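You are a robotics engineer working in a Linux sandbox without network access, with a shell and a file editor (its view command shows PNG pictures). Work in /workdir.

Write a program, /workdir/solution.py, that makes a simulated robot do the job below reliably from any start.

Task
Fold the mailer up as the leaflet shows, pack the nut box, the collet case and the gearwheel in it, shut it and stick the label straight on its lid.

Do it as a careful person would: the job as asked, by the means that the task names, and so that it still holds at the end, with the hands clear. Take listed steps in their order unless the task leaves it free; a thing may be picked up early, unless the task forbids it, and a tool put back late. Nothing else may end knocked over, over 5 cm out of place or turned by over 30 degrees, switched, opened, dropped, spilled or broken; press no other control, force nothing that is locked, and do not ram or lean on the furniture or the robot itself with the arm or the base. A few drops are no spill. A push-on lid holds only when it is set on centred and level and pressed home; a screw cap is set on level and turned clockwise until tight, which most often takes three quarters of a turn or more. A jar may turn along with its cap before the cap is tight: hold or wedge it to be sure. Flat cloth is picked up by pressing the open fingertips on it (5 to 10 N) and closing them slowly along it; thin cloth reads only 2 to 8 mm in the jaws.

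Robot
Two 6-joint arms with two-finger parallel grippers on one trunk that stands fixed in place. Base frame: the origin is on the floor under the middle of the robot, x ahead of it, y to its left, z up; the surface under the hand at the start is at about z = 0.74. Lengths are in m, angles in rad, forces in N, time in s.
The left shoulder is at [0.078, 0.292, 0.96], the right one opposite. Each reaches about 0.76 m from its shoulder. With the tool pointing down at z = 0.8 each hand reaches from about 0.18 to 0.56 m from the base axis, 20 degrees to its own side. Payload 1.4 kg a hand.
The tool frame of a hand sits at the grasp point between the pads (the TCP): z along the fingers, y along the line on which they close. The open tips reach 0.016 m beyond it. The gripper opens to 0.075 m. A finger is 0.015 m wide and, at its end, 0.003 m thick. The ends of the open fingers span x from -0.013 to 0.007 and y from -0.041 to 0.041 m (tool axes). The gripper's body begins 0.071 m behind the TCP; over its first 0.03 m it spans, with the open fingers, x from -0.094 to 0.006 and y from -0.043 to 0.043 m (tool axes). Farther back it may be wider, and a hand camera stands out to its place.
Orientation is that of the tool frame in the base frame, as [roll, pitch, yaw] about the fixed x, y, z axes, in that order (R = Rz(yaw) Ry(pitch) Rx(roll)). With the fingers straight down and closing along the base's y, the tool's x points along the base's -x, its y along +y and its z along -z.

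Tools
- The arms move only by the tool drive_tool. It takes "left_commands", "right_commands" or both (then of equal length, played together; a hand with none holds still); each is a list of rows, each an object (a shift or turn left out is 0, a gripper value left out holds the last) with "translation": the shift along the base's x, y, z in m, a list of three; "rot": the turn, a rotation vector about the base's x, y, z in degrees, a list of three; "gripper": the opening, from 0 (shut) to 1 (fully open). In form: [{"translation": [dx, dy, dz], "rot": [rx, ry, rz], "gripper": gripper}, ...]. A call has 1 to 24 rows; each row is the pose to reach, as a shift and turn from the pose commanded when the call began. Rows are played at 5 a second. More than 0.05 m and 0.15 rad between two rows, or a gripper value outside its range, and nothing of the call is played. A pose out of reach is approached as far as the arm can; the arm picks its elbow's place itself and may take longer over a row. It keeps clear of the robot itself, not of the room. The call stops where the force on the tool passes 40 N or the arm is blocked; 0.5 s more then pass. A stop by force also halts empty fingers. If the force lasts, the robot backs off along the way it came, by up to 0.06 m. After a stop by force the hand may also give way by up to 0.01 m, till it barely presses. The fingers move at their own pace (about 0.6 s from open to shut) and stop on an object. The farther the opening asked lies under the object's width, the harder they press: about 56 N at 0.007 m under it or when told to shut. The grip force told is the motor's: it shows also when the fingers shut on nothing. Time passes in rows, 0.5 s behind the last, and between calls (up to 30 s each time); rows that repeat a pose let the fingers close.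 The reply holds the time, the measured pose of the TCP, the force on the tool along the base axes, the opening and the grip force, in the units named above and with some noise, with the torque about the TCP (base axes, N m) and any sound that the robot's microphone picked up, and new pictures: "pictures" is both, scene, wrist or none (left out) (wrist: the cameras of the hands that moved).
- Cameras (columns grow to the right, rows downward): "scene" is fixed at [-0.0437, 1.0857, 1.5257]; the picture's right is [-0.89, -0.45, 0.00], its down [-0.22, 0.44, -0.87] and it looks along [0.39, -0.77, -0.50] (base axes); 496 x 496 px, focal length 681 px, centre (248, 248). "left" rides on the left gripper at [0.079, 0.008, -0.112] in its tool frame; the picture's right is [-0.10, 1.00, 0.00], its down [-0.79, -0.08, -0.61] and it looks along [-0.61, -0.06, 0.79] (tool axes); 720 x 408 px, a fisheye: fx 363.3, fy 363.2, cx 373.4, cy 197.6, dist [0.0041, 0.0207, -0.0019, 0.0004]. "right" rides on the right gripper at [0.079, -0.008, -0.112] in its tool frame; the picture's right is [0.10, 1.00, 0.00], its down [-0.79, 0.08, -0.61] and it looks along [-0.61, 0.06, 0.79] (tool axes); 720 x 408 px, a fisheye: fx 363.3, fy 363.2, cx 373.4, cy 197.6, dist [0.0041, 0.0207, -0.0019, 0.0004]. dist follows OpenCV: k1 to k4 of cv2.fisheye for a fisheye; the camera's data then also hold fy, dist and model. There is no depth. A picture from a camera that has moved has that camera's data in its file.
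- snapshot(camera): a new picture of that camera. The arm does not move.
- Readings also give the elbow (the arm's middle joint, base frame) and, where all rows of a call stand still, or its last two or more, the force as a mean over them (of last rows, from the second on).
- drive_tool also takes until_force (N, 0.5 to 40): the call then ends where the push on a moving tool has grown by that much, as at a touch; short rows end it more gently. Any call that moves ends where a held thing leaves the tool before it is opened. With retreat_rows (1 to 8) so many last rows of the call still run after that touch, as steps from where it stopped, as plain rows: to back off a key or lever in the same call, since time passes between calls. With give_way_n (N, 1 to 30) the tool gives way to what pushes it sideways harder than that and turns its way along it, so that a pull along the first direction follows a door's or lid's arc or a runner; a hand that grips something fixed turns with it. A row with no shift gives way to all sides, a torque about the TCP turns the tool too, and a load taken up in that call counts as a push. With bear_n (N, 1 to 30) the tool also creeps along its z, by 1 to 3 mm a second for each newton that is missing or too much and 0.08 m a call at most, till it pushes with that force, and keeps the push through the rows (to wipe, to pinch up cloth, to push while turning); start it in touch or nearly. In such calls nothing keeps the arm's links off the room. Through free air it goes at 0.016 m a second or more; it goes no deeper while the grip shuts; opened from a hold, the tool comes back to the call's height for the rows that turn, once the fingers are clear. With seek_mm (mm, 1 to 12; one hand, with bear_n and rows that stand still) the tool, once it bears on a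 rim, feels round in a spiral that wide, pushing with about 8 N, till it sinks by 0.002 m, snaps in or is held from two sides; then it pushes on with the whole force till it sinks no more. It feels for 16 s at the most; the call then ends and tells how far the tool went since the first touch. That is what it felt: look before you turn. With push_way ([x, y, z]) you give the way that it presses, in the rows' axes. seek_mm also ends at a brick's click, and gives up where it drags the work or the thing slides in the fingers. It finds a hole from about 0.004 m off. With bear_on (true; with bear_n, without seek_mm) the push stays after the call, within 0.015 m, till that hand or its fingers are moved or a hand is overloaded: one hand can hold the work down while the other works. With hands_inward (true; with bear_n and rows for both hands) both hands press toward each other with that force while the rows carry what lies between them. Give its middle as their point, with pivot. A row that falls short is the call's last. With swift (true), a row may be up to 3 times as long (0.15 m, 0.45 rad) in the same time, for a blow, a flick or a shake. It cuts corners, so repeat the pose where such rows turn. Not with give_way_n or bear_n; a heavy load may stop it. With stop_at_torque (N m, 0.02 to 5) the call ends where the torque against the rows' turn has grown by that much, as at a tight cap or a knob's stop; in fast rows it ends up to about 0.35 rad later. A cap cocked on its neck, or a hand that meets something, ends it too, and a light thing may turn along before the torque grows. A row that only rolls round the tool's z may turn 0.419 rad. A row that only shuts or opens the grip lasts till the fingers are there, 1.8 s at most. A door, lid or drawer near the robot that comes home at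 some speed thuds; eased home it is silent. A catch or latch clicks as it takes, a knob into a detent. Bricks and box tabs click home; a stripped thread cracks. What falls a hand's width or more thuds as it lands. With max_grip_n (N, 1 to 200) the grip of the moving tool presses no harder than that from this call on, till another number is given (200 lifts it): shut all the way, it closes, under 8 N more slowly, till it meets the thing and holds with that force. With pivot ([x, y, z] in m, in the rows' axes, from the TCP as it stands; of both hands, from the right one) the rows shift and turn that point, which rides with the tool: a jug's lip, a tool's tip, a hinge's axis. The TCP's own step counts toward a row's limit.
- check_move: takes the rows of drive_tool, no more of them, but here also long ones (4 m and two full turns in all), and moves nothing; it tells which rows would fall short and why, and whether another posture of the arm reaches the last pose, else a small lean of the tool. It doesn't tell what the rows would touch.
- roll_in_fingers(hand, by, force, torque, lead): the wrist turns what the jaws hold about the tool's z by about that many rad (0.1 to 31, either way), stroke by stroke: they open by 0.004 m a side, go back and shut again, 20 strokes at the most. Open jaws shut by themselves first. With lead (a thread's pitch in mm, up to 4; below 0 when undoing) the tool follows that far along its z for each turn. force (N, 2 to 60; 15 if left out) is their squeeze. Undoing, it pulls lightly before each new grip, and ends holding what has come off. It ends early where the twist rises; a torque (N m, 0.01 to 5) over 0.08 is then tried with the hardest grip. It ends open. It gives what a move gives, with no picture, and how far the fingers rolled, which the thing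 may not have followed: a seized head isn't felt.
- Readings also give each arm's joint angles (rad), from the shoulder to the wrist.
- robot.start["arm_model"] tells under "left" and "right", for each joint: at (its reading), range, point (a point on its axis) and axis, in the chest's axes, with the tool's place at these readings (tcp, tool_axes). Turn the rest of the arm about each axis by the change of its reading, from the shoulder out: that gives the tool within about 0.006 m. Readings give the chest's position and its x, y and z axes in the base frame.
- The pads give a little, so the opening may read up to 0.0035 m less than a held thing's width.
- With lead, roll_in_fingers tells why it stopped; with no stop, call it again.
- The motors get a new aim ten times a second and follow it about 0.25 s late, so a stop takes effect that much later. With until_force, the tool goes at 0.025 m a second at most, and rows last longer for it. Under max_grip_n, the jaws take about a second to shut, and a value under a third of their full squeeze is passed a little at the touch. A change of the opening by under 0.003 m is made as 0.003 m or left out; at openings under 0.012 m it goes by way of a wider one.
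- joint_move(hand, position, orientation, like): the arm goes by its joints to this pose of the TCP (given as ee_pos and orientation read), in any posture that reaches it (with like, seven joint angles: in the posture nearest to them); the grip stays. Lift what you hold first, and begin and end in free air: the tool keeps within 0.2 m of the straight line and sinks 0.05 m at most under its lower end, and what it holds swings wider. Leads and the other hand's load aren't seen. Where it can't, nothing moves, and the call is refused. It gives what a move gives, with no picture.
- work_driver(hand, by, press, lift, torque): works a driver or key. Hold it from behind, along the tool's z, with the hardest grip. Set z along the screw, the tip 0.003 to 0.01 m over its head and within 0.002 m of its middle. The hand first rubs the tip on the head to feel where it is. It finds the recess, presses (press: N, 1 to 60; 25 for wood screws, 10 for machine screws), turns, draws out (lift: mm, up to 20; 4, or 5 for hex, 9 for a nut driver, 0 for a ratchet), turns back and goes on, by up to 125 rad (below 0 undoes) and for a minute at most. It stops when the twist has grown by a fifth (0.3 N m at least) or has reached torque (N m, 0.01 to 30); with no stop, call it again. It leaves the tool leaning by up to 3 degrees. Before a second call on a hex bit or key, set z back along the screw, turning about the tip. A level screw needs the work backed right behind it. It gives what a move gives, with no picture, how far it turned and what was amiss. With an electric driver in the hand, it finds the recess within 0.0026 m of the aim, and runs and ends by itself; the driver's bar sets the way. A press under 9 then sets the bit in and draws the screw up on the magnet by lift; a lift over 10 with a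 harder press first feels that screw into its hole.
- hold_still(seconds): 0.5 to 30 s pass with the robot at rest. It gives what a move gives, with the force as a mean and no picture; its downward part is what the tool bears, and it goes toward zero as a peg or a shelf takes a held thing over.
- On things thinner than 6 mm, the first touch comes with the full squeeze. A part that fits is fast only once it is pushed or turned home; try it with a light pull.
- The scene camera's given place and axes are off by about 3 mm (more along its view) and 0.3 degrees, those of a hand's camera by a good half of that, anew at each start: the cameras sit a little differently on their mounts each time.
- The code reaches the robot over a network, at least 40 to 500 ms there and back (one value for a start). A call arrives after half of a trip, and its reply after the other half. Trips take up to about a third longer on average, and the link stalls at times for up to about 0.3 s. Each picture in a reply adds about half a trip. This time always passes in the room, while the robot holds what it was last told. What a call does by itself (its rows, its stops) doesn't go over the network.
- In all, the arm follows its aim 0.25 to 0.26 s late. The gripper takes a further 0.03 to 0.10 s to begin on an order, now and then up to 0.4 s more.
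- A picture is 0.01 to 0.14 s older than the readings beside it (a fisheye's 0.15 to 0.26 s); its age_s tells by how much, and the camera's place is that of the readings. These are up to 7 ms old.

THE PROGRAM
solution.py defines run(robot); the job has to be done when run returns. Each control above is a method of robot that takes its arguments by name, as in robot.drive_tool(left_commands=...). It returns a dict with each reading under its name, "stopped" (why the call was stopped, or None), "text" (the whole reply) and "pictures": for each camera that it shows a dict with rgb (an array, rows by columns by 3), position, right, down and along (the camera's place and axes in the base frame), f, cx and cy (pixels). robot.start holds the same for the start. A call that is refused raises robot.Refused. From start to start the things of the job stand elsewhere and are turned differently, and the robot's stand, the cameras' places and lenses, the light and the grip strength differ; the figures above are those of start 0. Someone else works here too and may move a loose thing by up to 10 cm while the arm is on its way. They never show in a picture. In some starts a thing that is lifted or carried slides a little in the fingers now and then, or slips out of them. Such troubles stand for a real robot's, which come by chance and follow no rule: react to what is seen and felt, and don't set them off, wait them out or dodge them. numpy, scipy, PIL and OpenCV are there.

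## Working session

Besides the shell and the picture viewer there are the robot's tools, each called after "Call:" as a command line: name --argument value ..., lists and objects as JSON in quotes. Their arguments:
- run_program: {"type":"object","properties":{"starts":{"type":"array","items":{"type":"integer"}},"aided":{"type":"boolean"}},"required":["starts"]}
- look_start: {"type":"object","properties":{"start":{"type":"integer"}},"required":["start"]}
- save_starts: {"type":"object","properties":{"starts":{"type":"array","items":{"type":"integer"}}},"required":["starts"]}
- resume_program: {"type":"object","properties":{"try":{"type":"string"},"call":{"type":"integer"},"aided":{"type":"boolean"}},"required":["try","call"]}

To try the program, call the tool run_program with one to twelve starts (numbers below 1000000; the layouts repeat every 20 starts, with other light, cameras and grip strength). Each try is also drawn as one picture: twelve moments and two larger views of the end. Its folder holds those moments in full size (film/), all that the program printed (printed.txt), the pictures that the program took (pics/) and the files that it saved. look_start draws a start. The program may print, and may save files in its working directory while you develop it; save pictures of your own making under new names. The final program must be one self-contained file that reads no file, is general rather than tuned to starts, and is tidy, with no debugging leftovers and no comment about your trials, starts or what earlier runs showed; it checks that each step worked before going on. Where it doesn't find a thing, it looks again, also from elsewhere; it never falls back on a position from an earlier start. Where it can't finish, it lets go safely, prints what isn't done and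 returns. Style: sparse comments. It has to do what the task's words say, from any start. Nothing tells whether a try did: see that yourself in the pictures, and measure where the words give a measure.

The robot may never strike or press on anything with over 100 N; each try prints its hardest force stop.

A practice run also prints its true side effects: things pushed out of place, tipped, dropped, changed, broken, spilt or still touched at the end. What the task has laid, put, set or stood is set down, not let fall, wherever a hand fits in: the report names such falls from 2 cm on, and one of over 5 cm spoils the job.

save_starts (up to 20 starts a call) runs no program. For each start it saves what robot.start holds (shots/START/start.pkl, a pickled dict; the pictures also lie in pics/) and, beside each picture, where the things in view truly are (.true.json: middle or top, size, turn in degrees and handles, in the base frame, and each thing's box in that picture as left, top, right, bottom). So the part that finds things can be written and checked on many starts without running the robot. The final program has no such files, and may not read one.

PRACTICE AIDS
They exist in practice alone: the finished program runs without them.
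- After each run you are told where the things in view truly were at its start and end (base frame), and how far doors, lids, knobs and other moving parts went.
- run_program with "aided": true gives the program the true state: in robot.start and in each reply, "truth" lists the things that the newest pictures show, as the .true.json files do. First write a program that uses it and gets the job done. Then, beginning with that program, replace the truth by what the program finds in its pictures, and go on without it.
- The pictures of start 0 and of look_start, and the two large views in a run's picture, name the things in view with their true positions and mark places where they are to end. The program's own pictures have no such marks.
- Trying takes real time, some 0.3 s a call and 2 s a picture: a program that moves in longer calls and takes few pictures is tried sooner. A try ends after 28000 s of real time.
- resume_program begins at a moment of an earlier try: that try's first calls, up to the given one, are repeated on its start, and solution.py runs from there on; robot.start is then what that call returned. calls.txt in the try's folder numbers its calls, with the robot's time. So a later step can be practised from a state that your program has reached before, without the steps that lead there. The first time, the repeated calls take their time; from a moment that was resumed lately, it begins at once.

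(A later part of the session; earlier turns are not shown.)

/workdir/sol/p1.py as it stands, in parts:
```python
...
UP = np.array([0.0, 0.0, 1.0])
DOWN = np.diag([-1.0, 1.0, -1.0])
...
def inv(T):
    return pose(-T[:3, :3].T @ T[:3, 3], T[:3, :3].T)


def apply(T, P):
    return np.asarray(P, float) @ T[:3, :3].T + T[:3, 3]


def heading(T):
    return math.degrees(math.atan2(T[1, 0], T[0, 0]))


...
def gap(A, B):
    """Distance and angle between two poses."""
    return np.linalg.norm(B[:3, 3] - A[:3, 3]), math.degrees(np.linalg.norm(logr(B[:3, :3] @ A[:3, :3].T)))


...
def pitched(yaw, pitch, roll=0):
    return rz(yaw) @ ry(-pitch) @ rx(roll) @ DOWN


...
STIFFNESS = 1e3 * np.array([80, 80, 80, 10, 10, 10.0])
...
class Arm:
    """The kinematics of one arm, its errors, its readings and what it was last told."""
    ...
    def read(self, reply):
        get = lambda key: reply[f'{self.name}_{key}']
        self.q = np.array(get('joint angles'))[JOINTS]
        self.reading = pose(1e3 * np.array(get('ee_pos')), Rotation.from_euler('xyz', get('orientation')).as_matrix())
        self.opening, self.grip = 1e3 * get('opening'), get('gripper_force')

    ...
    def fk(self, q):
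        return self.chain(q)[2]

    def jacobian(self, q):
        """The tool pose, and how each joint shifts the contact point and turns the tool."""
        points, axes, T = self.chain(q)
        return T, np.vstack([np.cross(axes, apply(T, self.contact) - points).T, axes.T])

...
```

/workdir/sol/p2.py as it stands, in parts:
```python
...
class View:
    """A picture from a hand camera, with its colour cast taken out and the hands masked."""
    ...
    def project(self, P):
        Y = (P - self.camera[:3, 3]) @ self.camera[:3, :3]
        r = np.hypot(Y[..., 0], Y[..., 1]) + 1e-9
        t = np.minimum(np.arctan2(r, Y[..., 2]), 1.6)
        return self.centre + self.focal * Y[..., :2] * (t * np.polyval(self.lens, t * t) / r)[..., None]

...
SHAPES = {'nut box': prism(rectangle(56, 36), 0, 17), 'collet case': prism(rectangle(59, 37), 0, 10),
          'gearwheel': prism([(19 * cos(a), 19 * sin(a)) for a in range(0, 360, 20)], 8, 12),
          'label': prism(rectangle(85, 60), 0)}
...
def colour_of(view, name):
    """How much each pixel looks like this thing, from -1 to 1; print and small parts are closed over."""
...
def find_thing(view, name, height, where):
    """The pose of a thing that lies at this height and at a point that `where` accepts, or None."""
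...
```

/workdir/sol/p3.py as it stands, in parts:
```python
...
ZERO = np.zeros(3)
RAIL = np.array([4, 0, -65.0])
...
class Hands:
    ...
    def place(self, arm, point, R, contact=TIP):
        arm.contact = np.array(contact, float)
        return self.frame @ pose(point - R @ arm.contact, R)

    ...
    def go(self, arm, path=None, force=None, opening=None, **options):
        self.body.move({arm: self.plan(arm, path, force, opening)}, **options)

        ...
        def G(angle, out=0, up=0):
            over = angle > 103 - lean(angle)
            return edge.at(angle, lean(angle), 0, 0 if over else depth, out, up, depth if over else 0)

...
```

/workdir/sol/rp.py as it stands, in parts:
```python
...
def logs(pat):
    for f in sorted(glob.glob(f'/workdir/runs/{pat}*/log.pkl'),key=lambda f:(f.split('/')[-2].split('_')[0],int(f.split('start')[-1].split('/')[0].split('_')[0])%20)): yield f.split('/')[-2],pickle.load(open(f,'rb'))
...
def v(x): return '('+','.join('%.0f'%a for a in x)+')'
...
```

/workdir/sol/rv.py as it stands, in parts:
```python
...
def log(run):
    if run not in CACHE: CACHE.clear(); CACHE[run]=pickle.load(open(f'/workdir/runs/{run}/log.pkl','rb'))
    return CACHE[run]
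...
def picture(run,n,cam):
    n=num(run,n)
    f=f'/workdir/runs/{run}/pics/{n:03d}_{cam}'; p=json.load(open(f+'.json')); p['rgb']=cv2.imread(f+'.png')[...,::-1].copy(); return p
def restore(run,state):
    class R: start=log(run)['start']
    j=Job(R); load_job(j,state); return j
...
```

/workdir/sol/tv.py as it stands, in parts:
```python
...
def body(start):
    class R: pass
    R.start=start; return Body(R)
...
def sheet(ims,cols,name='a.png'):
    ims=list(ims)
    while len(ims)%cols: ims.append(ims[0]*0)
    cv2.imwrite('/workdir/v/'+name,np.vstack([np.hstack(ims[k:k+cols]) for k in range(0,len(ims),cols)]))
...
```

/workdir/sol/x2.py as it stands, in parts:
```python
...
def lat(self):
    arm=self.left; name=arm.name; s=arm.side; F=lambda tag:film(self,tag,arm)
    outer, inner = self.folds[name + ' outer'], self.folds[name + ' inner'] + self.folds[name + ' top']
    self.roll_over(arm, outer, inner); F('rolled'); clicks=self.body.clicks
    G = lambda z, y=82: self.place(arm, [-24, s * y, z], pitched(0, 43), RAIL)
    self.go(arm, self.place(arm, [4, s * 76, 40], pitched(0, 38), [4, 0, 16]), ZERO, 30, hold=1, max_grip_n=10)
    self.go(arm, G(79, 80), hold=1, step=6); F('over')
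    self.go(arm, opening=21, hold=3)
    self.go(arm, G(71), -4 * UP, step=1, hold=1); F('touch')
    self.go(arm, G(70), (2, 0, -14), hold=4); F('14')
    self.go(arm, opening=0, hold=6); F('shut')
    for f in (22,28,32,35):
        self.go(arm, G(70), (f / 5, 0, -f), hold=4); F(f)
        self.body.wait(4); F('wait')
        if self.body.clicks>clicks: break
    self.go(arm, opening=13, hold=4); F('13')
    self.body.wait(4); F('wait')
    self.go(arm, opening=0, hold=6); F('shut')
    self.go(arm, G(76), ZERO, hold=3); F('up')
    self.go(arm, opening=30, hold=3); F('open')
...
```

Call:
resume_program --try "105_start0" --call 416 --aided true

```text
start 0: the program ran to its end; ended at 1130 s after 45 calls; force stops 0; side effects: spares box right side is still touched; spares box right inner is still touched; spares box left inner is still touched; spares box right dust is still touched; spares box right roll is still touched; picture: runs/106_start0/film.png
truly, at the start (base frame, m): mailer middle [0.42, -0.067, 0.741], turned -92.0 degrees; nut box middle [0.379, 0.254, 0.748], turned 179.0 degrees; mailer inside top [0.424, -0.067, 0.743], turned -92.0 degrees; collet case middle [0.407, 0.375, 0.748], turned -47.0 degrees; gearwheel middle [0.479, 0.252, 0.748], turned -157.0 degrees; label middle [0.61, -0.28, 0.806], turned -90.0 degrees; mailer front wall middle [0.337, -0.064, 0.741], turned to 0.0 degrees (shut 90.0, open 0.0); mailer right front ear middle [0.334, -0.166, 0.741], turned to -0.0 degrees (shut 90.0, open 0.0); mailer right outer wall middle [0.416, -0.183, 0.741], turned to -0.0 degrees (shut 90.0, open 0.0); mailer left front ear middle [0.342, 0.039, 0.741], turned to -0.0 degrees (shut 90.0, open 0.0); mailer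 right wall top middle [0.414, -0.218, 0.741], turned to -0.0 degrees (shut 90.0, open 0.0); mailer right inner wall middle [0.413, -0.253, 0.741], turned to -0.0 degrees (shut 90.0, open 0.0); mailer left outer wall middle [0.425, 0.049, 0.741], turned to -0.0 degrees (shut 90.0, open 0.0); mailer back wall middle [0.504, -0.07, 0.741], turned to -0.0 degrees (shut 90.0, open 0.0); mailer right back ear middle [0.499, -0.172, 0.741], turned to 0.0 degrees (shut 90.0, open 0.0); mailer left wall top middle [0.426, 0.085, 0.741], turned to -0.0 degrees (shut 90.0, open 0.0)
truly, at the end (base frame, m): mailer middle [0.386, -0.044, 0.741], turned -87.0 degrees; nut box middle [0.379, 0.254, 0.748], turned 179.0 degrees; mailer inside top [0.39, -0.044, 0.743], turned -87.0 degrees; collet case middle [0.407, 0.375, 0.748], turned -47.0 degrees; gearwheel middle [0.479, 0.252, 0.748], turned -157.0 degrees; label middle [0.61, -0.28, 0.806], turned -90.0 degrees; mailer right outer wall middle [0.39, -0.127, 0.774], turned to 90.3 degrees (shut 90.0, open 0.0); mailer right inner wall middle [0.39, -0.121, 0.775], turned to 88.8 degrees (shut 90.0, open 0.0); mailer left outer wall middle [0.382, 0.039, 0.774], turned to 89.6 degrees (shut 90.0, open 0.0); mailer left inner wall middle [0.383, 0.027, 0.78], turned to 115.0 degrees (shut 90.0, open 0.0); mailer left wall top middle [0.383, 0.037, 0.809], turned to 52.3 degrees (shut 90.0, open 0.0); mailer right wall top middle [0.39, -0.123, 0.806], turned to 91.6 degrees (shut 90.0, open 0.0); mailer right front ear middle [0.361, -0.125, 0.773], turned to 89.9 degrees (shut 90.0, open 0.0); mailer left front ear middle [0.353, 0.035, 0.773], turned to 89.4 degrees (shut 90.0, open 0.0); mailer back wall middle [0.439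, -0.042, 0.774], turned to 88.1 degrees (shut 90.0, open 0.0); mailer left lid wing middle [0.439, 0.054, 0.856], turned to 0.1 degrees (shut 90.0, open 0.0)
truly, parts that move: mailer front wall turns from 90 (shut) to 0 (open) degrees: 0 at the start, 0 to 147.2 on the way, 88.8 at the end; mailer right front ear turns from 90 (shut) to 0 (open) degrees: -0 at the start, -28.2 to 135.8 on the way, 89.9 at the end; mailer right outer wall turns from 90 (shut) to 0 (open) degrees: -0 at the start, -0 to 90.4 on the way, 90.3 at the end; mailer left front ear turns from 90 (shut) to 0 (open) degrees: -0 at the start, -28.2 to 141.1 on the way, 89.4 at the end; mailer right wall top turns from 90 (shut) to 0 (open) degrees: -0 at the start, -0 to 91.7 on the way, 91.6 at the end; mailer right inner wall turns from 90 (shut) to 0 (open) degrees: -0 at the start, -0 to 154.4 on the way, 88.8 at the end; mailer left outer wall turns from 90 (shut) to 0 (open) degrees: -0 at the start, -0 to 90.4 on the way, 89.6 at the end; mailer back wall turns from 90 (shut) to 0 (open) degrees: -0 at the start, -0 to 144.3 on the way, 88.1 at the end
from 105_start0 416
rolled o90 t16 i133 op27.4 g1 F1 z106 tip38 k1
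over o90 t17 i137 op30.4 g0 F1 z83 tip23 k1
touch o90 t37 i129 op20.5 g2 F4 z75 tip16 k1
14 o90 t39 i128 op20.1 g1 F15 z73 tip14 k1
shut o90 t56 i122 op9.9 g8 F15 z72 tip13 k1
22 o90 t59 i120 op8.6 g32 F22 z71 tip12 k1
wait o90 t59 i120 op8.6 g32 F22 z71 tip12 k1
28 o90 t59 i120 op8.3 g32 F26 z69 tip10 k1
wait o90 t60 i120 op8.3 g32 F27 z69 tip10 k1
32 o90 t60 i120 op8.3 g32 F28 z64 tip5 k1
wait o90 t60 i120 op8.3 g32 F28 z64 tip5 k1
35 o90 t60 i119 op8.6 g32 F31 z64 tip4 k1
wait o90 t61 i119 op8.6 g32 F31 z64 tip4 k1
13 o90 t71 i105 op13.5 g0 F30 z63 tip3 k1
wait o90 t71 i105 op13.5 g0 F30 z63 tip3 k1
shut o90 t70 i107 op12.2 g10 F32 z63 tip3 k1
up o90 t60 i119 op8.9 g12 F0 z74 tip15 k1
open o90 t52 i115 op30.0 g0 F-0 z75 tip16 k1
```

Call:
resume_program --try "105_start9" --call 489 --aided true

```text
start 9: the program ran to its end; ended at 1475 s after 101 calls; force stops 0; side effects: none; picture: runs/107_start9/film.png
truly, at the start (base frame, m): mailer middle [0.38, -0.086, 0.741], turned -84.0 degrees; nut box middle [0.446, 0.284, 0.748], turned 22.0 degrees; mailer inside top [0.384, -0.085, 0.743], turned -84.0 degrees; collet case middle [0.367, 0.377, 0.748], turned -94.0 degrees; gearwheel middle [0.304, 0.219, 0.748], turned -131.0 degrees; label middle [0.56, -0.28, 0.806], turned -90.0 degrees; mailer left inner wall middle [0.36, 0.1, 0.741], turned to -0.0 degrees (shut 90.0, open 0.0); mailer front wall middle [0.296, -0.095, 0.741], turned to 0.0 degrees (shut 90.0, open 0.0); mailer left wall top middle [0.364, 0.065, 0.741], turned to -0.0 degrees (shut 90.0, open 0.0); mailer left front ear middle [0.287, 0.007, 0.741], turned to -0.0 degrees (shut 90.0, open 0.0); mailer left outer wall middle [0.367, 0.03, 0.741], turned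 to -0.0 degrees (shut 90.0, open 0.0); mailer right front ear middle [0.308, -0.197, 0.741], turned to -0.0 degrees (shut 90.0, open 0.0); mailer left back ear middle [0.451, 0.025, 0.741], turned to 0.0 degrees (shut 90.0, open 0.0); mailer right outer wall middle [0.392, -0.201, 0.741], turned to -0.0 degrees (shut 90.0, open 0.0); mailer back wall middle [0.463, -0.077, 0.741], turned to -0.0 degrees (shut 90.0, open 0.0); leaflet middle [0.634, 0.293, 0.873], turned -91.0 degrees
truly, at the end (base frame, m): mailer middle [0.388, -0.072, 0.741], turned -88.0 degrees; nut box middle [0.446, 0.284, 0.748], turned 22.0 degrees; mailer inside top [0.392, -0.072, 0.743], turned -88.0 degrees; collet case middle [0.367, 0.377, 0.748], turned -94.0 degrees; gearwheel middle [0.387, -0.074, 0.751], turned -74.0 degrees; mailer left lid wing middle [0.439, 0.025, 0.856], turned to -1.1 degrees (shut 90.0, open 0.0); mailer left wall top middle [0.385, 0.008, 0.807], turned to 86.4 degrees (shut 90.0, open 0.0); mailer left outer wall middle [0.384, 0.011, 0.774], turned to 89.6 degrees (shut 90.0, open 0.0); mailer left inner wall middle [0.385, 0.004, 0.775], turned to 93.0 degrees (shut 90.0, open 0.0); mailer tuck flap middle [0.446, -0.07, 0.935], turned to -0.3 degrees (shut 90.0, open 0.0); mailer lid middle [0.442, -0.07, 0.856], turned to -1.4 degrees (shut 90.0, open 0.0); mailer front wall middle [0.336, -0.074, 0.774], turned to 89.1 degrees (shut 90.0, open 0.0); mailer back wall middle [0.44, -0.071, 0.774], turned to 88.9 degrees (shut 90.0, open 0.0); mailer right lid wing middle [0.442, -0.166, 0.856], turned to 8.9 degrees (shut 90.0, open 0.0); mailer right wall top middle [0.391, -0.153, 0.807], turned to 89.4 degrees (shut 90.0, open 0.0); mailer right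 outer wall middle [0.391, -0.156, 0.774], turned to 89.6 degrees (shut 90.0, open 0.0)
truly, parts that move: mailer left inner wall turns from 90 (shut) to 0 (open) degrees: -0 at the start, -0 to 154.7 on the way, 93 at the end; mailer front wall turns from 90 (shut) to 0 (open) degrees: 0 at the start, -0.1 to 144.1 on the way, 89.1 at the end; mailer left wall top turns from 90 (shut) to 0 (open) degrees: -0 at the start, -0.9 to 87.5 on the way, 86.4 at the end; mailer left front ear turns from 90 (shut) to 0 (open) degrees: -0 at the start, -21.2 to 142.6 on the way, 89.4 at the end; mailer left outer wall turns from 90 (shut) to 0 (open) degrees: -0 at the start, -0 to 90.4 on the way, 89.6 at the end; mailer right front ear turns from 90 (shut) to 0 (open) degrees: -0 at the start, -21.2 to 136.4 on the way, 89.4 at the end; mailer left back ear turns from 90 (shut) to 0 (open) degrees: 0 at the start, -19.4 to 143.3 on the way, 89.4 at the end; mailer right outer wall turns from 90 (shut) to 0 (open) degrees: -0 at the start, -0.1 to 90.4 on the way, 89.6 at the end
from 105_start9 489
NOT DONE packing the collet case t1474 troubles 6
```

```bash
ls -la --time-style=full-iso /workdir/runs | tail -4
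```

```text
drwxr-xr-x   4 agent agent 4096 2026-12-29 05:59:04.497815933 +0000 105_start5
drwxr-xr-x   4 agent agent 4096 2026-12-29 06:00:41.521820026 +0000 105_start9
drwxr-xr-x   4 agent agent 4096 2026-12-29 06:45:41.277933897 +0000 106_start0
drwxr-xr-x   4 agent agent 4096 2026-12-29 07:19:48.894020262 +0000 107_start9
```

```bash
cd /workdir/sol; python3 - <<'E'
s=open('x2.py').read()
a=s.index("    G = lambda z, y=82"); b=s.index("EXP[")
s=s[:a]+'''    G = lambda z, y=82, p=42: self.place(arm, [-24, s * y, z], pitched(0, p), RAIL)
    self.go(arm, self.place(arm, [4, s * 76, 40], pitched(0, 38), [4, 0, 16]), ZERO, 30, hold=1, max_grip_n=200)
    self.go(arm, G(79, 80), hold=1, step=6)
    self.go(arm, opening=21, hold=3)
    self.go(arm, G(71), -4 * UP, step=1, hold=1)
    self.go(arm, G(70), (2, 0, -14), hold=4); F('14')
    self.go(arm, opening=10.5, hold=6); F('shut')
    for f in (22,27,31,35):
        self.go(arm, G(70), (f / 5, 0, -f), hold=4); F(f)
        self.go(arm, G(70,p=46), hold=2, turn=1); F('up')
        self.go(arm, G(70,p=42), hold=2, turn=1); F('down')
        if self.body.clicks>clicks: break
    self.go(arm, opening=14, hold=4); F('14')
    self.go(arm, G(76), ZERO, hold=3); F('up')
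    self.go(arm, opening=30, hold=3); F('open')
'''+s[b:]
open('x2.py','w').write(s)
E
./mk SCENE=0 x=x2.py cp=105_0:416; python3 rp.py 107 a; python3 rp.py 107 f
```

```text
resume 105_start0 at call 416 folding the left side
== 107_start9 NOT DONE packing the collet case t1474
10@489 Rw9 Lt86 Lfe89 Lo90 Li93 Lbe89 Rt89 Rfe89 Ro90 front89 back89 | 11@512 Ri90 Rbe89 !!the collet case is no longer there @pack:1704.pick:1343 n518 | 11@525  !!the collet case is no longer there @pack:1704.pick:1343 n531 | 11@538  !!the collet case is no longer there @pack:1704.pick:1343 n544 | 11@551  !!the collet case is no longer there @pack:1704.pick:1343 n557 | 11@564  !!the collet case is no longer there @pack:1704.pick:1343 n570 | 11@577  !!the collet case is no longer there @pack:1704.pick:1343 n583
== 107_start9 NOT DONE packing the collet case t1474
n498 nut none; n498 col (1,-4,-0); n498 gea (-2,-3); n501 gea (-1,-4); n515 nut (1,-5,-1); n515 col (1,-3,-1); n518 col none; n528 nut (1,-5,-1); n528 col (1,-3,-0); n531 col none; n541 nut (1,-5,-1); n541 col (1,-3,-0); n544 col none; n554 nut (0,-5,-0); n554 col (0,-3,-1); n557 col none; n567 nut (0,-5,-1); n567 col (0,-4,-1); n570 col none; n580 nut (0,-5,-0); n580 col (-0,-3,-0); n583 col none
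```

Call:
resume_program --try "105_start0" --call 416 --aided true

```text
start 0: the program ran to its end; ended at 1103 s after 30 calls; force stops 0; side effects: spares box right side is still touched; spares box right inner is still touched; spares box right dust is still touched; spares box right roll is still touched; picture: runs/108_start0/film.png
truly, at the start (base frame, m): mailer middle [0.42, -0.067, 0.741], turned -92.0 degrees; nut box middle [0.379, 0.254, 0.748], turned 179.0 degrees; mailer inside top [0.424, -0.067, 0.743], turned -92.0 degrees; collet case middle [0.407, 0.375, 0.748], turned -47.0 degrees; gearwheel middle [0.479, 0.252, 0.748], turned -157.0 degrees; label middle [0.61, -0.28, 0.806], turned -90.0 degrees; mailer front wall middle [0.337, -0.064, 0.741], turned to 0.0 degrees (shut 90.0, open 0.0); mailer right front ear middle [0.334, -0.166, 0.741], turned to -0.0 degrees (shut 90.0, open 0.0); mailer right outer wall middle [0.416, -0.183, 0.741], turned to -0.0 degrees (shut 90.0, open 0.0); mailer left front ear middle [0.342, 0.039, 0.741], turned to -0.0 degrees (shut 90.0, open 0.0); mailer right wall top middle [0.414, -0.218, 0.741], turned to -0.0 degrees (shut 90.0, open 0.0); mailer right inner wall middle [0.413, -0.253, 0.741], turned to -0.0 degrees (shut 90.0, open 0.0); mailer left outer wall middle [0.425, 0.049, 0.741], turned to -0.0 degrees (shut 90.0, open 0.0); mailer back wall middle [0.504, -0.07, 0.741], turned to -0.0 degrees (shut 90.0, open 0.0); mailer right back ear middle [0.499, -0.172, 0.741], turned to 0.0 degrees (shut 90.0, open 0.0); mailer left wall top middle [0.426, 0.085, 0.741], turned to -0.0 degrees (shut 90.0, open 0.0)
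truly, at the end (base frame, m): mailer middle [0.389, -0.043, 0.742], turned -87.0 degrees; nut box middle [0.379, 0.254, 0.748], turned 179.0 degrees; mailer inside top [0.393, -0.043, 0.743], turned -87.0 degrees; collet case middle [0.407, 0.375, 0.748], turned -47.0 degrees; gearwheel middle [0.479, 0.252, 0.748], turned -157.0 degrees; label middle [0.61, -0.28, 0.806], turned -90.0 degrees; mailer left outer wall middle [0.385, 0.04, 0.774], turned to 89.6 degrees (shut 90.0, open 0.0); mailer left inner wall middle [0.386, 0.033, 0.775], turned to 89.2 degrees (shut 90.0, open 0.0); mailer right outer wall middle [0.393, -0.126, 0.774], turned to 90.3 degrees (shut 90.0, open 0.0); mailer right inner wall middle [0.392, -0.12, 0.775], turned to 89.2 degrees (shut 90.0, open 0.0); mailer left wall top middle [0.385, 0.037, 0.807], turned to 90.1 degrees (shut 90.0, open 0.0); mailer left front ear middle [0.356, 0.036, 0.773], turned to 89.4 degrees (shut 90.0, open 0.0); mailer right wall top middle [0.392, -0.122, 0.806], turned to 91.2 degrees (shut 90.0, open 0.0); mailer right front ear middle [0.363, -0.124, 0.773], turned to 89.8 degrees (shut 90.0, open 0.0); mailer back wall middle [0.441, -0.041, 0.774], turned to 88.1 degrees (shut 90.0, open 0.0); mailer right lid wing middle [0.448, -0.136, 0.856], turned to 4.0 degrees (shut 90.0, open 0.0)
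truly, parts that move: mailer front wall turns from 90 (shut) to 0 (open) degrees: 0 at the start, 0 to 88.8 on the way, 88.8 at the end; mailer right front ear turns from 90 (shut) to 0 (open) degrees: -0 at the start, -0 to 89.9 on the way, 89.8 at the end; mailer right outer wall turns from 90 (shut) to 0 (open) degrees: -0 at the start, -0 to 90.4 on the way, 90.3 at the end; mailer left front ear turns from 90 (shut) to 0 (open) degrees: -0 at the start, -0 to 90.1 on the way, 89.4 at the end; mailer right wall top turns from 90 (shut) to 0 (open) degrees: -0 at the start, -0 to 91.7 on the way, 91.2 at the end; mailer right inner wall turns from 90 (shut) to 0 (open) degrees: -0 at the start, -0 to 89.5 on the way, 89.2 at the end; mailer left outer wall turns from 90 (shut) to 0 (open) degrees: -0 at the start, -0 to 90.4 on the way, 89.6 at the end; mailer back wall turns from 90 (shut) to 0 (open) degrees: -0 at the start, -0 to 88.1 on the way, 88.1 at the end
from 105_start0 416
rolled o90 t16 i130 op28.7 g1 F2 z107 tip40 k1
14 o90 t38 i129 op20.8 g1 F15 z73 tip13 k1
shut o90 t60 i118 op9.9 g1 F14 z72 tip12 k1
22 o90 t72 i108 op9.9 g0 F20 z70 tip10 k1
up o90 t90 i90 op9.9 g0 F23 z68 tip10 k2
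down o90 t91 i90 op9.9 g0 F21 z67 tip8 k2
14 o90 t90 i89 op13.9 g0 F19 z68 tip8 k2
up o90 t90 i89 op13.9 g0 F0 z71 tip11 k2
open o90 t90 i89 op30.0 g0 F-0 z71 tip10 k2
```

```bash
cd /workdir/sol; export OMP_NUM_THREADS=1 OPENBLAS_NUM_THREADS=1; cat > fv.py <<'E'
# fv.py RUN:N:name ... replays a find
from rv import *
ims=[]
for a in sys.argv[1:]:
    run,n,nm=a.split(':'); n=int(n); run=run if 'start' in run else run.replace('_','_start'); e=[e for e in log(run)['finds'] if e['n']==n and e['name'].startswith(nm)][0]
    j=restore(run,e['job']); p=picture(run,n,e['arm']); vw=View(getattr(j,e['arm']),p); like=colour_of(vw,e['name'])*vw.free; im=p['rgb'][...,::-1].copy()
    T=find_thing(vw,e['name'],e['h'],lambda p:True); print(a,None if T is None or e['true'] is None else rp.v([*(T-e['true'])[:2,3],heading(T)-heading(e['true'])]))
    for c,m in(((0,255,255),like>0),((255,0,255),vw.free<.5)): cv2.drawContours(im,cv2.findContours(np.uint8(m),cv2.RETR_LIST,cv2.CHAIN_APPROX_NONE)[0],-1,c,1)
    for c,U in(((0,255,0),T),((255,255,255),e['true'])):
        if U is not None: U=U.copy(); U[2,3]=e['h']; cv2.polylines(im,[np.int32(cv2.convexHull(np.float32(vw.project(apply(U,SHAPES[e['name']])))))],True,c,1)
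    ims.append(im)
if len(ims)>4: ims=[cv2.resize(i,None,fx=.7,fy=.7,interpolation=cv2.INTER_AREA) for i in ims]
sheet(ims,2 if len(ims)<5 else 3)
E
python3 fv.py 107_9:518:col
```

```text
107_9:518:col None
```

View /workdir/v/a.png

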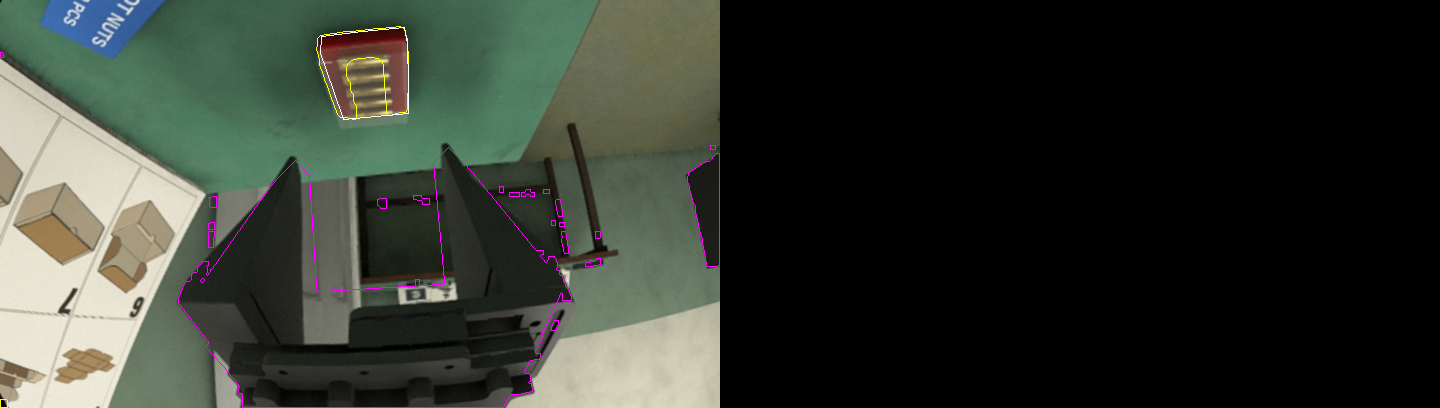

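```bash
cd /workdir/sol; export OMP_NUM_THREADS=1 OPENBLAS_NUM_THREADS=1; cat > t35.py <<'E'
from rp import *
import sys
seen=set()
for pat in sys.argv[1:]:
  for name,L in logs(pat):
    A={n[0]:Arm(n,L['start']) for n in('left','right')}; C=L['calls']
    for i,c in enumerate(C):
        if not c['where'] or not any(w in c['where'][-1] for w in('press:','hold_for','latch')) or not c['moved']: continue
        for h in c['moved']:
            a=c['arms'][h]; arm=A[h]; arm.contact=a['contact']
            if np.linalg.norm(a['force'])<15: continue
            q=C[i-1]['arms'][h]['q'] if c['stopped'] else a['q']
            bend=arm.jacobian(q)[1].T@np.r_[a['force'],0,0,0]/STIFFNESS; d=gap(arm.fk(q),arm.fk(q+bend))
            key=(name,c['where'][-2],c['where'][-1].split(':')[0],bool(c['stopped']))
            if key in seen: continue
            seen.add(key); print(name,c['n'],c['where'][-2].split(':')[0],'F%.0f'%np.linalg.norm(a['force']),'d%.0f a%.0f'%d,(bend*100).round().astype(int),'q',q.round(1),(c['stopped'] or '')[14:80])
E
python3 t35.py 105 103
```

```text
105_start0 53 raise_front F22 d117 a18 [ 0 13  7  5 22 -2] q [ 0.5  1.1  1.1  0.7  0.8 -0.9] 
105_start0 73 raise_front F22 d110 a18 [ 0 13  7  7 19 -1] q [ 0.5  0.9  1.4  0.6  0.9 -1. ] 
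105_start0 109 raise_back F22 d142 a23 [ 0 15  8 16  8  0] q [ 0.6  1.   1.2  0.5  1.2 -0.6] 
105_start0 140 lift_back F18 d87 a16 [ 0  9  5 12 10  0] q [ 0.6  0.6  2.   0.1  1.1 -0.8] 
105_start0 159 push_back F20 d66 a13 [ 0  8  4  5 16  0] q [ 0.2  0.5  2.2  0.3  0.9 -1.3] 
105_start0 195 hold_for F20 d98 a18 [ 0 10  6 14 13  0] q [ 0.6  0.6  2.   0.1  1.  -0.8] 
105_start0 305 fold_side F20 d98 a18 [ 0 10  6 14 12  0] q [ 0.6  0.6  2.   0.1  1.  -0.8] 
105_start0 324 fold_ear F20 d73 a13 [ 0  8  4 10 -2  1] q [ 0.6  0.5  2.3 -0.3  1.9  0.4] 
105_start2 74 raise_front F22 d144 a24 [ 0 14  8 17 18 -2] q [ 0.8  1.   1.4  0.3  0.9 -0.6] 
105_start2 108 raise_front F22 d136 a24 [ 0 13  8 18 15 -1] q [ 0.8  0.8  1.6  0.2  1.  -0.6] 
105_start2 146 raise_back F22 d168 a27 [ 0 16  9 21  5  0] q [ 0.8  1.2  0.9  0.5  1.3 -0.4]  6 (left hand): the arm was blocked (hand on something outside); t
105_start5 53 raise_front F22 d78 a15 [ 0 10  5  2 21 -2] q [ 0.4  0.7  1.9  0.4  0.8 -1.1] 
105_start5 87 raise_front F22 d73 a14 [ 0  9  5  3 19 -1] q [ 0.3  0.6  2.1  0.3  0.9 -1.2] 
105_start5 121 raise_back F22 d113 a20 [ 0 12  7 15  9  0] q [ 0.5  0.7  1.8  0.2  1.2 -0.7] 
105_start5 151 lift_back F18 d66 a13 [ 0  7  4 10 11  0] q [ 0.5  0.4  2.4  0.   1.  -1. ] 
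105_start5 170 push_back F20 d41 a10 [ 0  6  3 -3 16  0] q [-0.   0.4  2.4  0.4  0.9 -1.7] 
105_start5 206 hold_for F20 d59 a12 [ 0  7  4  3 15  0] q [ 0.2  0.5  2.3  0.3  0.9 -1.4] 
105_start5 319 fold_side F18 d71 a11 [-1  9  5  5 -1  0] q [1.  0.7 1.8 0.2 2.1 0.8] 
105_start9 53 raise_front F22 d113 a19 [ 0 13  7  8 19 -2] q [ 0.6  0.9  1.5  0.5  0.9 -0.8] 
105_start9 87 raise_front F22 d105 a18 [ 0 12  7  9 16 -1] q [ 0.5  0.8  1.7  0.4  1.  -0.9] 
105_start9 139 raise_back F22 d133 a22 [ 0 14  8 16  5  0] q [ 0.6  0.9  1.4  0.4  1.3 -0.5] 
105_start9 169 lift_back F18 d84 a16 [ 0  8  5 13  7  0] q [ 0.8  0.6  2.1  0.   1.2 -0.7] 
105_start9 188 push_back F20 d62 a13 [ 0  7  4  7 13  0] q [ 0.3  0.4  2.4  0.1  1.  -1.2] 
105_start9 223 hold_for F20 d95 a17 [ 0 10  6 13 11  0] q [ 0.6  0.6  2.   0.1  1.1 -0.8] 
105_start9 332 fold_side F20 d95 a17 [ 0 10  6 13 11  0] q [ 0.6  0.6  2.   0.1  1.1 -0.9] 
105_start9 367 fold_ear F20 d71 a13 [ 0  7  4 11 -1  0] q [ 0.5  0.4  2.4 -0.4  1.9  0.3] 
105_start9 468 fold_side F18 d75 a12 [-1  9  5  7 -2  0] q [0.9 0.7 1.9 0.  2.1 0.7]  5 (left hand): the held thing left the tool; the commanded pose i
103_start2 74 raise_front F22 d130 a22 [ 0 13  7 14 18 -2] q [ 0.7  0.9  1.5  0.3  0.9 -0.7] 
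103_start5 53 raise_front F22 d66 a13 [ 0  9  4 -3 20 -1] q [ 0.3  0.7  2.   0.5  0.8 -1.4] 
103_start9 53 raise_front F22 d99 a17 [ 0 12  6  5 19 -2] q [ 0.5  0.9  1.6  0.5  0.9 -1. ] 
103_start14 52 raise_front F22 d102 a16 [ 0 13  6  1 21 -2] q [ 0.4  1.   1.2  0.8  0.8 -1.1] 
```

```bash
cd /workdir/sol; export OMP_NUM_THREADS=1 OPENBLAS_NUM_THREADS=1; python3 rp.py 105_start5 a 3 6; python3 rp.py 105_start5 S 160 320;  python3 rp.py 105_start5 c 294 318 | cut -c1-150; python3 rp.py 105_start9 a 3 9;  python3 rp.py 105_start9 S 200 460
```

```text
== 105_start5 time at folding the right side t1300
3@100 Rw18^39 | 3@137 back37^75 Rw2 lid1^10 | 3@164 Rbe-14 back144 Rw16 Lbe-7 | 4@185 Rbe128 back63 | 5@219 Rfe80^135 front78 Rbe75 | 6@231 Ri31 Rt15 | 6@247 Ri154 | 6@268 Ri92 Rt7 Ro52 | 6@282 Rfe89 Ro89 Rbe89 | 6@296 front81 back83 Rw9 | 6@356 back76 | 6@373 Ri93^109 Rfe80 Ro34^58 Rbe75 Rw14 !!the inner wall does not go down @fold_side:1643.roll_over:1668 n390 | 6@404 Rfe89 Ro88 Rbe89 | 6@426 
== 105_start5 time at folding the right side t1300
39 n162r 0.94 (2,0,1) ; n164r 0.87 (2,-1,0) ; n185r 0.90 (3,-0,0) Lbe -2/-7; n201r 0.74 (4,1,-0) Rbe 0/-7; n219r 0.79 (4,1,-0) Lbe -2/-7 back 82/63; n231r 0.86 (4,1,-0) Lbe -2/-7; n243r 0.86 (4,1,-0) Lbe -2/-7; n245r 0.87 (4,1,1) Lbe -2/-7; n247r 0.94 (4,1,1) Lbe -2/-7; n268r 0.89 (4,1,1) ; n282r 0.88 (4,1,1) ; n296r 0.91 (4,1,1) 
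== 105_start5 time at folding the right side t1300
294 800 look:1012.travel:974  r(-50,-130,172) lag(-12,-0,25) z146.7 f(0,0,0) o0  
295 803 look:1012.travel:974  r(-50,-130,172) lag(0,1,1) z171.0 f(0,0,0) o0  
296 803 look:1013.snap:984 snap M(-4,-1,-1,0) Lbe-7 front77 back64 Rt6 
297 809 stand_wall:1612.travel:974  r(125,-149,83) lag(47,-0,-72) z154.5 f(0,0,0) o0  
298 812 stand_wall:1612.travel:974  r(125,-149,83) lag(-1,1,-1) z83.6 f(0,0,0) o0  
299 814 fold_side:1639.stand_wall:1613  r(125,-99,73) lag(3,-1,0) z72.3 f(0,0,0) o0  
300 818 fold_side:1639.stand_wall:1614  r(49,-90,98) lag(-8,6,5) z93.2 f(-2,-0,0) o0  
301 820 fold_side:1639.stand_wall:1615  r(125,-149,83) lag(-1,2,3) z79.8 f(0,0,0) o0  
302 826 stand_wall:1612.travel:974  r(-84,-120,37) lag(-153,28,-97) z134.3 f(0,0,0) o0  
303 832 stand_wall:1612.travel:974  r(-84,-120,37) lag(-60,19,-74) z110.7 f(0,0,0) o0  
304 837 stand_wall:1612.travel:974  r(-84,-120,37) lag(0,5,-6) z43.0 f(0,0,0) o0  
305 838 stand_wall:1612.travel:974  r(-84,-120,37) lag(2,2,1) z36.3 f(0,0,0) o0  
306 839 fold_side:1639.stand_wall:1613  r(-84,-70,27) lag(0,-0,0) z26.8 f(0,0,0) o0  
307 842 fold_side:1639.stand_wall:1614  r(-56,-70,34) lag(12,3,3) z31.2 f(2,0,0) o0  
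308 843 fold_side:1639.stand_wall:1615  r(-84,-120,37) lag(-1,2,2) z34.5 f(0,0,0) o0  
309 849 roll_over:1660.travel:974  r(-17,-116,133) lag(1,-1,1) z132.1 f(0,0,0) o72  
310 850 fold_side:1643.roll_over:1661  r(1,-100,91) lag(2,-2,-1) z92.0 f(0,0,0) o72  
311 853 fold_side:1643.roll_over:1666  r(8,-86,83) lag(1,27,30) z52.5 f(0,0,-0) o66  
312 857 fold_side:1643.roll_over:1666  r(8,-39,71) lag(1,10,9) z62.5 f(-0,1,-0) o65  
313 859 fold_side:1643.roll_over:1666  r(8,-46,49) lag(0,2,5) z44.1 f(-0,1,-1) o65  
314 862 fold_side:1643.roll_over:1666  r(8,-56,37) lag(-1,-0,-6) z42.5 f(0,0,-0) o65  
315 863 fold_side:1644.latch:1674  r(4,-76,40) lag(-1,-7,1) z38.8 f(0,0,0) o65  
316 865 fold_side:1644.latch:1675  r(-24,-80,79) lag(6,-3,-3) z82.3 f(0,0,0) o64  
317 867 fold_side:1644.latch:1676  r(-24,-80,79) lag(6,-3,-3) z82.2 f(0,0,0) o64  
318 870 fold_side:1644.latch:1677  r(-24,-82,71) lag(4,-4,-3) z74.3 f(0,0,-4) o63  
== 105_start9 last t1197
3@116 Rw11^29 | 3@155 back40^80 Rw0 | 3@182 Lbe-6 back143 Rw16 | 4@202 back73 Rbe141 | 5@235 front81 Rfe136 Rbe84 | 6@246 Rfe80 Rt15 Ri33 | 6@262 Rt24 Ri154 | 6@281 Ro52 Rt12 Ri92 | 6@295 Rfe89 Ro89 Rbe89 | 6@309 front88 back88 Rw9 | 7@344 Lbe85^143 Rt88 | 8@380 Lfe84^142 | 9@391 Li32 Lt14 | 9@408 Li155 | 9@428 Li92 Lt4 Lo57 | 9@442 Lo88 Lbe89 | 9@456 Lt86
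== 105_start9 last t1197
39 n202r 0.87 (-1,-6,-1) ; n218r 0.72 (-1,-5,-1) Rbe -0/-6 back 84/78; n235r 0.92 (-1,-6,-1) ; n246r 0.91 (-1,-6,-1) ; n258r 0.92 (-1,-7,-1) ; n260r 0.92 (-1,-7,-1) ; n262r 0.92 (-1,-6,-1) ; n281r 0.93 (-1,-6,-1) ; n295r 0.92 (-1,-6,-1) Ri 98/92; n309r 0.90 (-1,-6,-1) Ri 98/92 Rt 5/11; n344r 0.89 (-1,-7,-1) Rw 17/9; n361r 0.89 (-1,-6,-1) Rw 17/9 Rt 90/84 Ri 90/95; n380l 0.94 (-3,-5,-2) Rw 16/7; n391l 0.94 (-3,-5,-2) Rw 16/8; n404l 0.95 (-3,-5,-2) Rw 15/8; n406l 0.90 (-3,-6,-1) Rw 15/8; n408l 0.94 (-3,-6,-1) Rw 15/8; n428l 0.95 (-2,-5,-1) Rw 14/8; n442l 0.95 (-3,-5,-1) Rw 14/8; n456l 0.94 (-3,-5,-2) Rw 14/8
```

```bash
cd /workdir/sol; export OMP_NUM_THREADS=1 OPENBLAS_NUM_THREADS=1; ls ../runs/105_start5/film; python3 rp.py 105_start5 c 374 392 | cut -c1-150; python3 rv.py 105_5:296 105_5:391; cd ../runs/105_start5;  python3 -c "
import cv2,numpy as np,glob
F=sorted(glob.glob('film/*.png'))[8:10]
a=cv2.imread('/workdir/v/a.png'); b=np.hstack([cv2.resize(cv2.imread(i)[110:280,170:470],(720,408),interpolation=cv2.INTER_CUBIC) for i in F]); cv2.imwrite('/workdir/v/b.png',np.vstack([a,b]))"
```

```text
00_0s.png
01_51s.png
02_105s.png
03_174s.png
04_252s.png
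05_390s.png
06_603s.png
07_694s.png
08_785s.png
09_981s.png
10_1157s.png
11_1300s.png
== 105_start5 time at folding the right side t1300
374 1048 stand_wall:1612.travel:974  r(89,-143,103) lag(68,-1,-51) z154.3 f(0,0,0) o0  
375 1053 stand_wall:1612.travel:974  r(89,-143,103) lag(1,-1,-3) z106.7 f(0,0,0) o0  
376 1054 fold_side:1639.stand_wall:1613  r(89,-93,93) lag(1,-1,-2) z95.2 f(0,0,0) o0  
377 1057 fold_side:1639.stand_wall:1614  r(51,-89,98) lag(-7,3,4) z93.9 f(-2,0,0) o0  
378 1059 fold_side:1639.stand_wall:1615  r(89,-143,103) lag(2,1,1) z102.3 f(0,0,0) o0  
379 1064 stand_wall:1612.travel:974  r(-82,-120,38) lag(-117,30,-104) z142.4 f(0,0,0) o0  
380 1070 stand_wall:1612.travel:974  r(-82,-120,38) lag(-32,27,-70) z108.9 f(0,0,0) o0  
381 1075 stand_wall:1612.travel:974  r(-82,-120,38) lag(0,1,-0) z38.7 f(0,0,0) o0  
382 1076 fold_side:1639.stand_wall:1613  r(-82,-70,28) lag(0,0,-2) z30.8 f(0,0,0) o0  
383 1078 fold_side:1639.stand_wall:1614  r(-56,-70,34) lag(10,2,3) z30.5 f(2,-0,0) o0  
384 1080 fold_side:1639.stand_wall:1615  r(-82,-120,38) lag(0,-2,1) z37.0 f(0,0,0) o0  
385 1086 roll_over:1660.travel:974  r(-17,-115,133) lag(1,-1,3) z129.4 f(0,0,0) o72  
386 1087 fold_side:1643.roll_over:1661  r(1,-99,91) lag(1,0,-2) z92.1 f(0,0,0) o72  
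387 1090 fold_side:1643.roll_over:1666  r(8,-85,82) lag(-1,26,30) z51.5 f(0,0,-0) o65  
388 1093 fold_side:1643.roll_over:1666  r(8,-39,70) lag(-1,37,12) z57.9 f(0,1,-0) o65  
389 1096 fold_side:1643.roll_over:1666  r(8,-46,49) lag(-0,21,-3) z52.0 f(0,1,-1) o65  
390 1098 fold_side:1643.roll_over:1666  r(8,-56,37) lag(-0,20,-13) z50.3 f(0,0,-0) o65  
391 1098  snap M(-2,-0,0,0) Ri109 Rt6 Ro58 Rfe81 Rbe80 Lbe-7 front81 
392 1100 start_afresh:1225.back_off:1053  l(-9,56,9) lag(-2,-3,-1) z9.9 f(0,0,0) o0  
105_start5 n296r 0.91 (4,1,1)  Lbe-7 front77 back64 Ri92 Rt6
```

View /workdir/v/b.png

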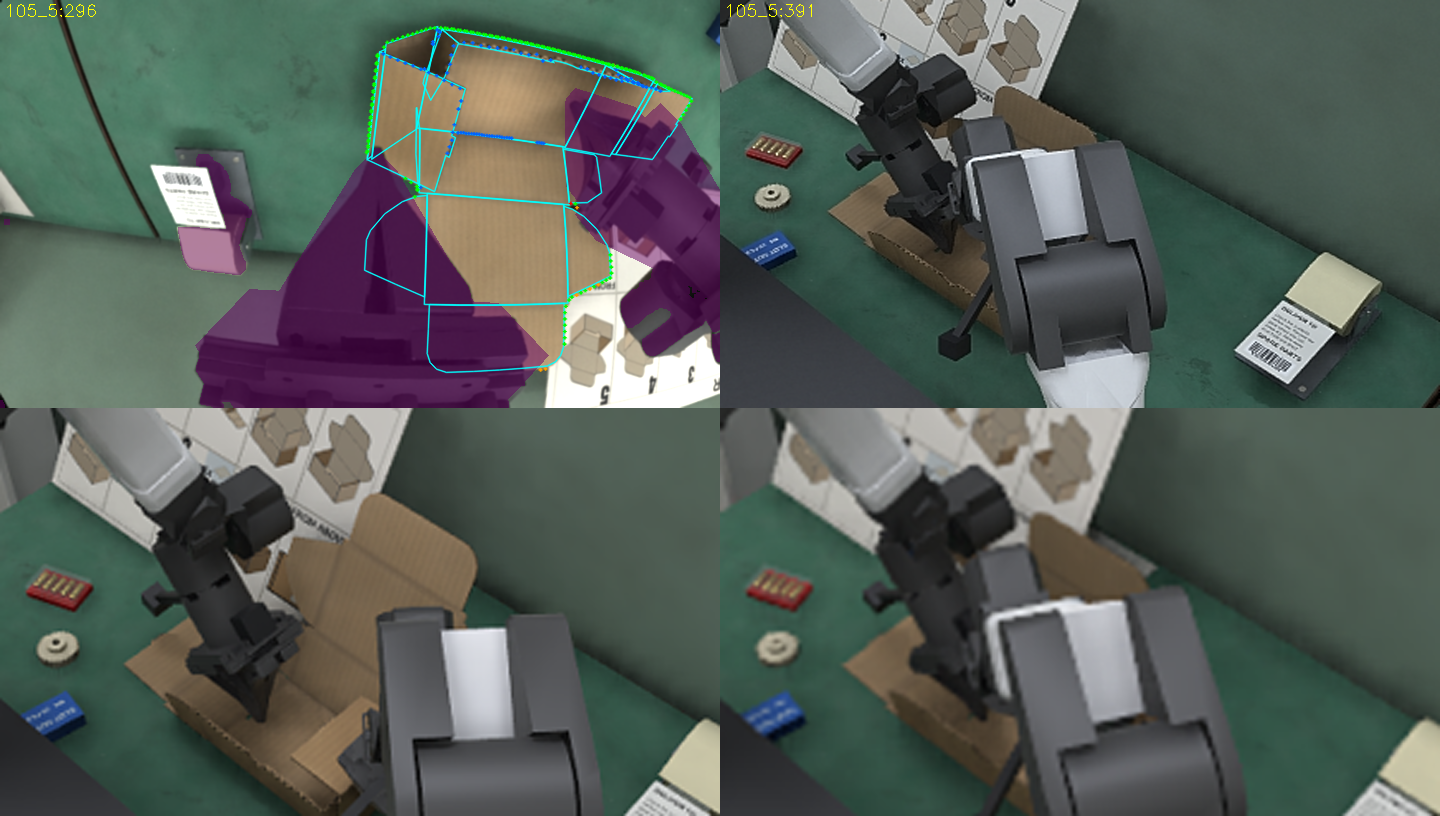

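```bash
cd /workdir/sol; export OMP_NUM_THREADS=1 OPENBLAS_NUM_THREADS=1; cat > t36.py <<'E'
import sys; from rp import *
from scipy.spatial.transform import Rotation as Ro
for name,L in logs(sys.argv[1]):
    for c in L['calls']:
        if int(sys.argv[2])<=c['n']<=int(sys.argv[3]) and c['tool']=='drive_tool':
            h=sys.argv[4]; a=c['arms'][h]; o=''
            for k in('goal','pose'):
                T=inv(c['frame'])@a[k]; e=Ro.from_matrix(T[:3,:3]@DOWN.T).as_euler('yxz',degrees=True); o+=f" {k[0]} {v(apply(T,[-3,a['opening']/2,16]))}{v(apply(T,[-3,-a['opening']/2,16]))} pry{v(e)}"
            print(c['n'],o,'felt',v(a['felt']),'o%.1f g%.1f'%(a['opening'],a['grip']),a['q'].round(1))
E
python3 t36.py 105_start5 309 314 r; python3 t36.py 105_start0 295 300 r; python3 t36.py 105_start9 322 327 r; grep -h "leant\|touch" ../runs/105_start5/printed.txt | head
```

```text
309  g (-17,-116,133)(-17,-174,90) pry(-33,37,-0) p (-17,-115,132)(-17,-173,89) pry(-33,37,0) felt (1,0,-0) o71.9 g0.0 [ 0.7  0.1  2.5 -0.3  1.5  0.9]
310  g (1,-100,91)(1,-157,48) pry(-33,37,-0) p (-1,-98,92)(-0,-155,49) pry(-33,37,0) felt (-1,-0,0) o71.9 g0.1 [ 0.7  0.3  2.5 -0.5  1.5  0.9]
311  g (8,-81,90)(8,-117,35) pry(-33,57,0) p (7,-107,59)(5,-150,9) pry(-32,49,-3) felt (-2,-11,3) o66.4 g19.3 [ 0.6  0.6  2.5 -1.   1.4  1. ]
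312  g (8,-32,74)(8,-92,49) pry(-33,23,0) p (7,-41,65)(6,-102,42) pry(-32,21,-1) felt (-0,-3,-1) o65.3 g17.1 [ 0.9  0.5  2.  -0.   1.8  0.9]
313  g (8,-33,49)(8,-98,49) pry(-33,0,-0) p (8,-36,44)(7,-101,44) pry(-32,0,-1) felt (0,1,-2) o65.0 g17.2 [1.  0.7 1.6 0.5 2.  0.9]
314  g (8,-38,37)(8,-103,37) pry(-33,0,-0) p (9,-37,43)(9,-102,42) pry(-33,1,-0) felt (-1,0,2) o64.7 g16.9 [1.  0.7 1.7 0.4 2.  0.9]
295  g (-17,-113,132)(-17,-171,88) pry(-33,37,0) p (-19,-112,133)(-19,-170,89) pry(-32,37,0) felt (0,1,0) o72.6 g0.0 [ 0.1 -0.   2.6 -0.1  1.1  0.4]
296  g (1,-96,90)(1,-154,46) pry(-33,37,0) p (-1,-95,91)(-1,-153,47) pry(-33,37,0) felt (-1,0,0) o72.6 g0.1 [ 0.1  0.2  2.6 -0.4  1.1  0.4]
297  g (8,-83,81)(8,-112,42) pry(-33,53,0) p (7,-84,80)(7,-113,41) pry(-33,53,-0) felt (0,-0,2) o48.8 g0.1 [ 0.1  0.5  2.6 -0.8  0.9  0.6]
298  g (8,-40,69)(8,-85,52) pry(-33,20,0) p (6,-43,67)(6,-88,50) pry(-33,20,-0) felt (-0,-1,-1) o47.9 g0.7 [ 0.5  0.3  2.4 -0.2  1.6  0.5]
299  g (8,-47,49)(8,-85,49) pry(-33,-0,0) p (6,-48,49)(6,-86,50) pry(-33,-0,-0) felt (-2,-2,1) o38.0 g0.9 [0.6 0.4 2.2 0.1 1.9 0.5]
300  g (8,-56,37)(8,-85,37) pry(-33,-0,0) p (9,-58,40)(9,-87,40) pry(-33,-1,-0) felt (-0,-1,3) o28.7 g1.1 [0.6 0.4 2.2 0.  1.9 0.5]
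322  g (-17,-113,131)(-17,-171,87) pry(-33,37,0) p (-18,-112,130)(-18,-169,87) pry(-33,37,-0) felt (1,-1,-1) o72.2 g0.0 [ 0.1 -0.   2.6 -0.2  1.   0.4]
323  g (1,-96,89)(1,-154,45) pry(-33,37,0) p (0,-97,89)(0,-154,45) pry(-33,37,-0) felt (-2,1,1) o72.2 g0.0 [ 0.1  0.2  2.6 -0.4  1.1  0.5]
324  g (8,-84,79)(8,-111,43) pry(-33,52,-0) p (7,-84,77)(7,-112,42) pry(-33,52,-1) felt (1,1,0) o45.2 g0.6 [ 0.1  0.4  2.6 -0.8  0.9  0.7]
325  g (8,-41,68)(8,-84,52) pry(-33,19,0) p (6,-43,65)(5,-87,50) pry(-32,18,-0) felt (-0,-2,-1) o45.9 g0.8 [ 0.5  0.3  2.4 -0.2  1.5  0.6]
326  g (8,-47,49)(8,-84,49) pry(-33,0,-0) p (7,-47,50)(6,-85,50) pry(-33,0,-0) felt (0,-1,1) o37.2 g0.7 [0.6 0.4 2.2 0.1 1.9 0.5]
327  g (8,-56,37)(8,-85,37) pry(-33,0,-0) p (8,-57,40)(8,-86,40) pry(-33,-0,-0) felt (-0,-2,1) o28.7 g0.5 [0.6 0.4 2.2 0.  1.9 0.5]
```

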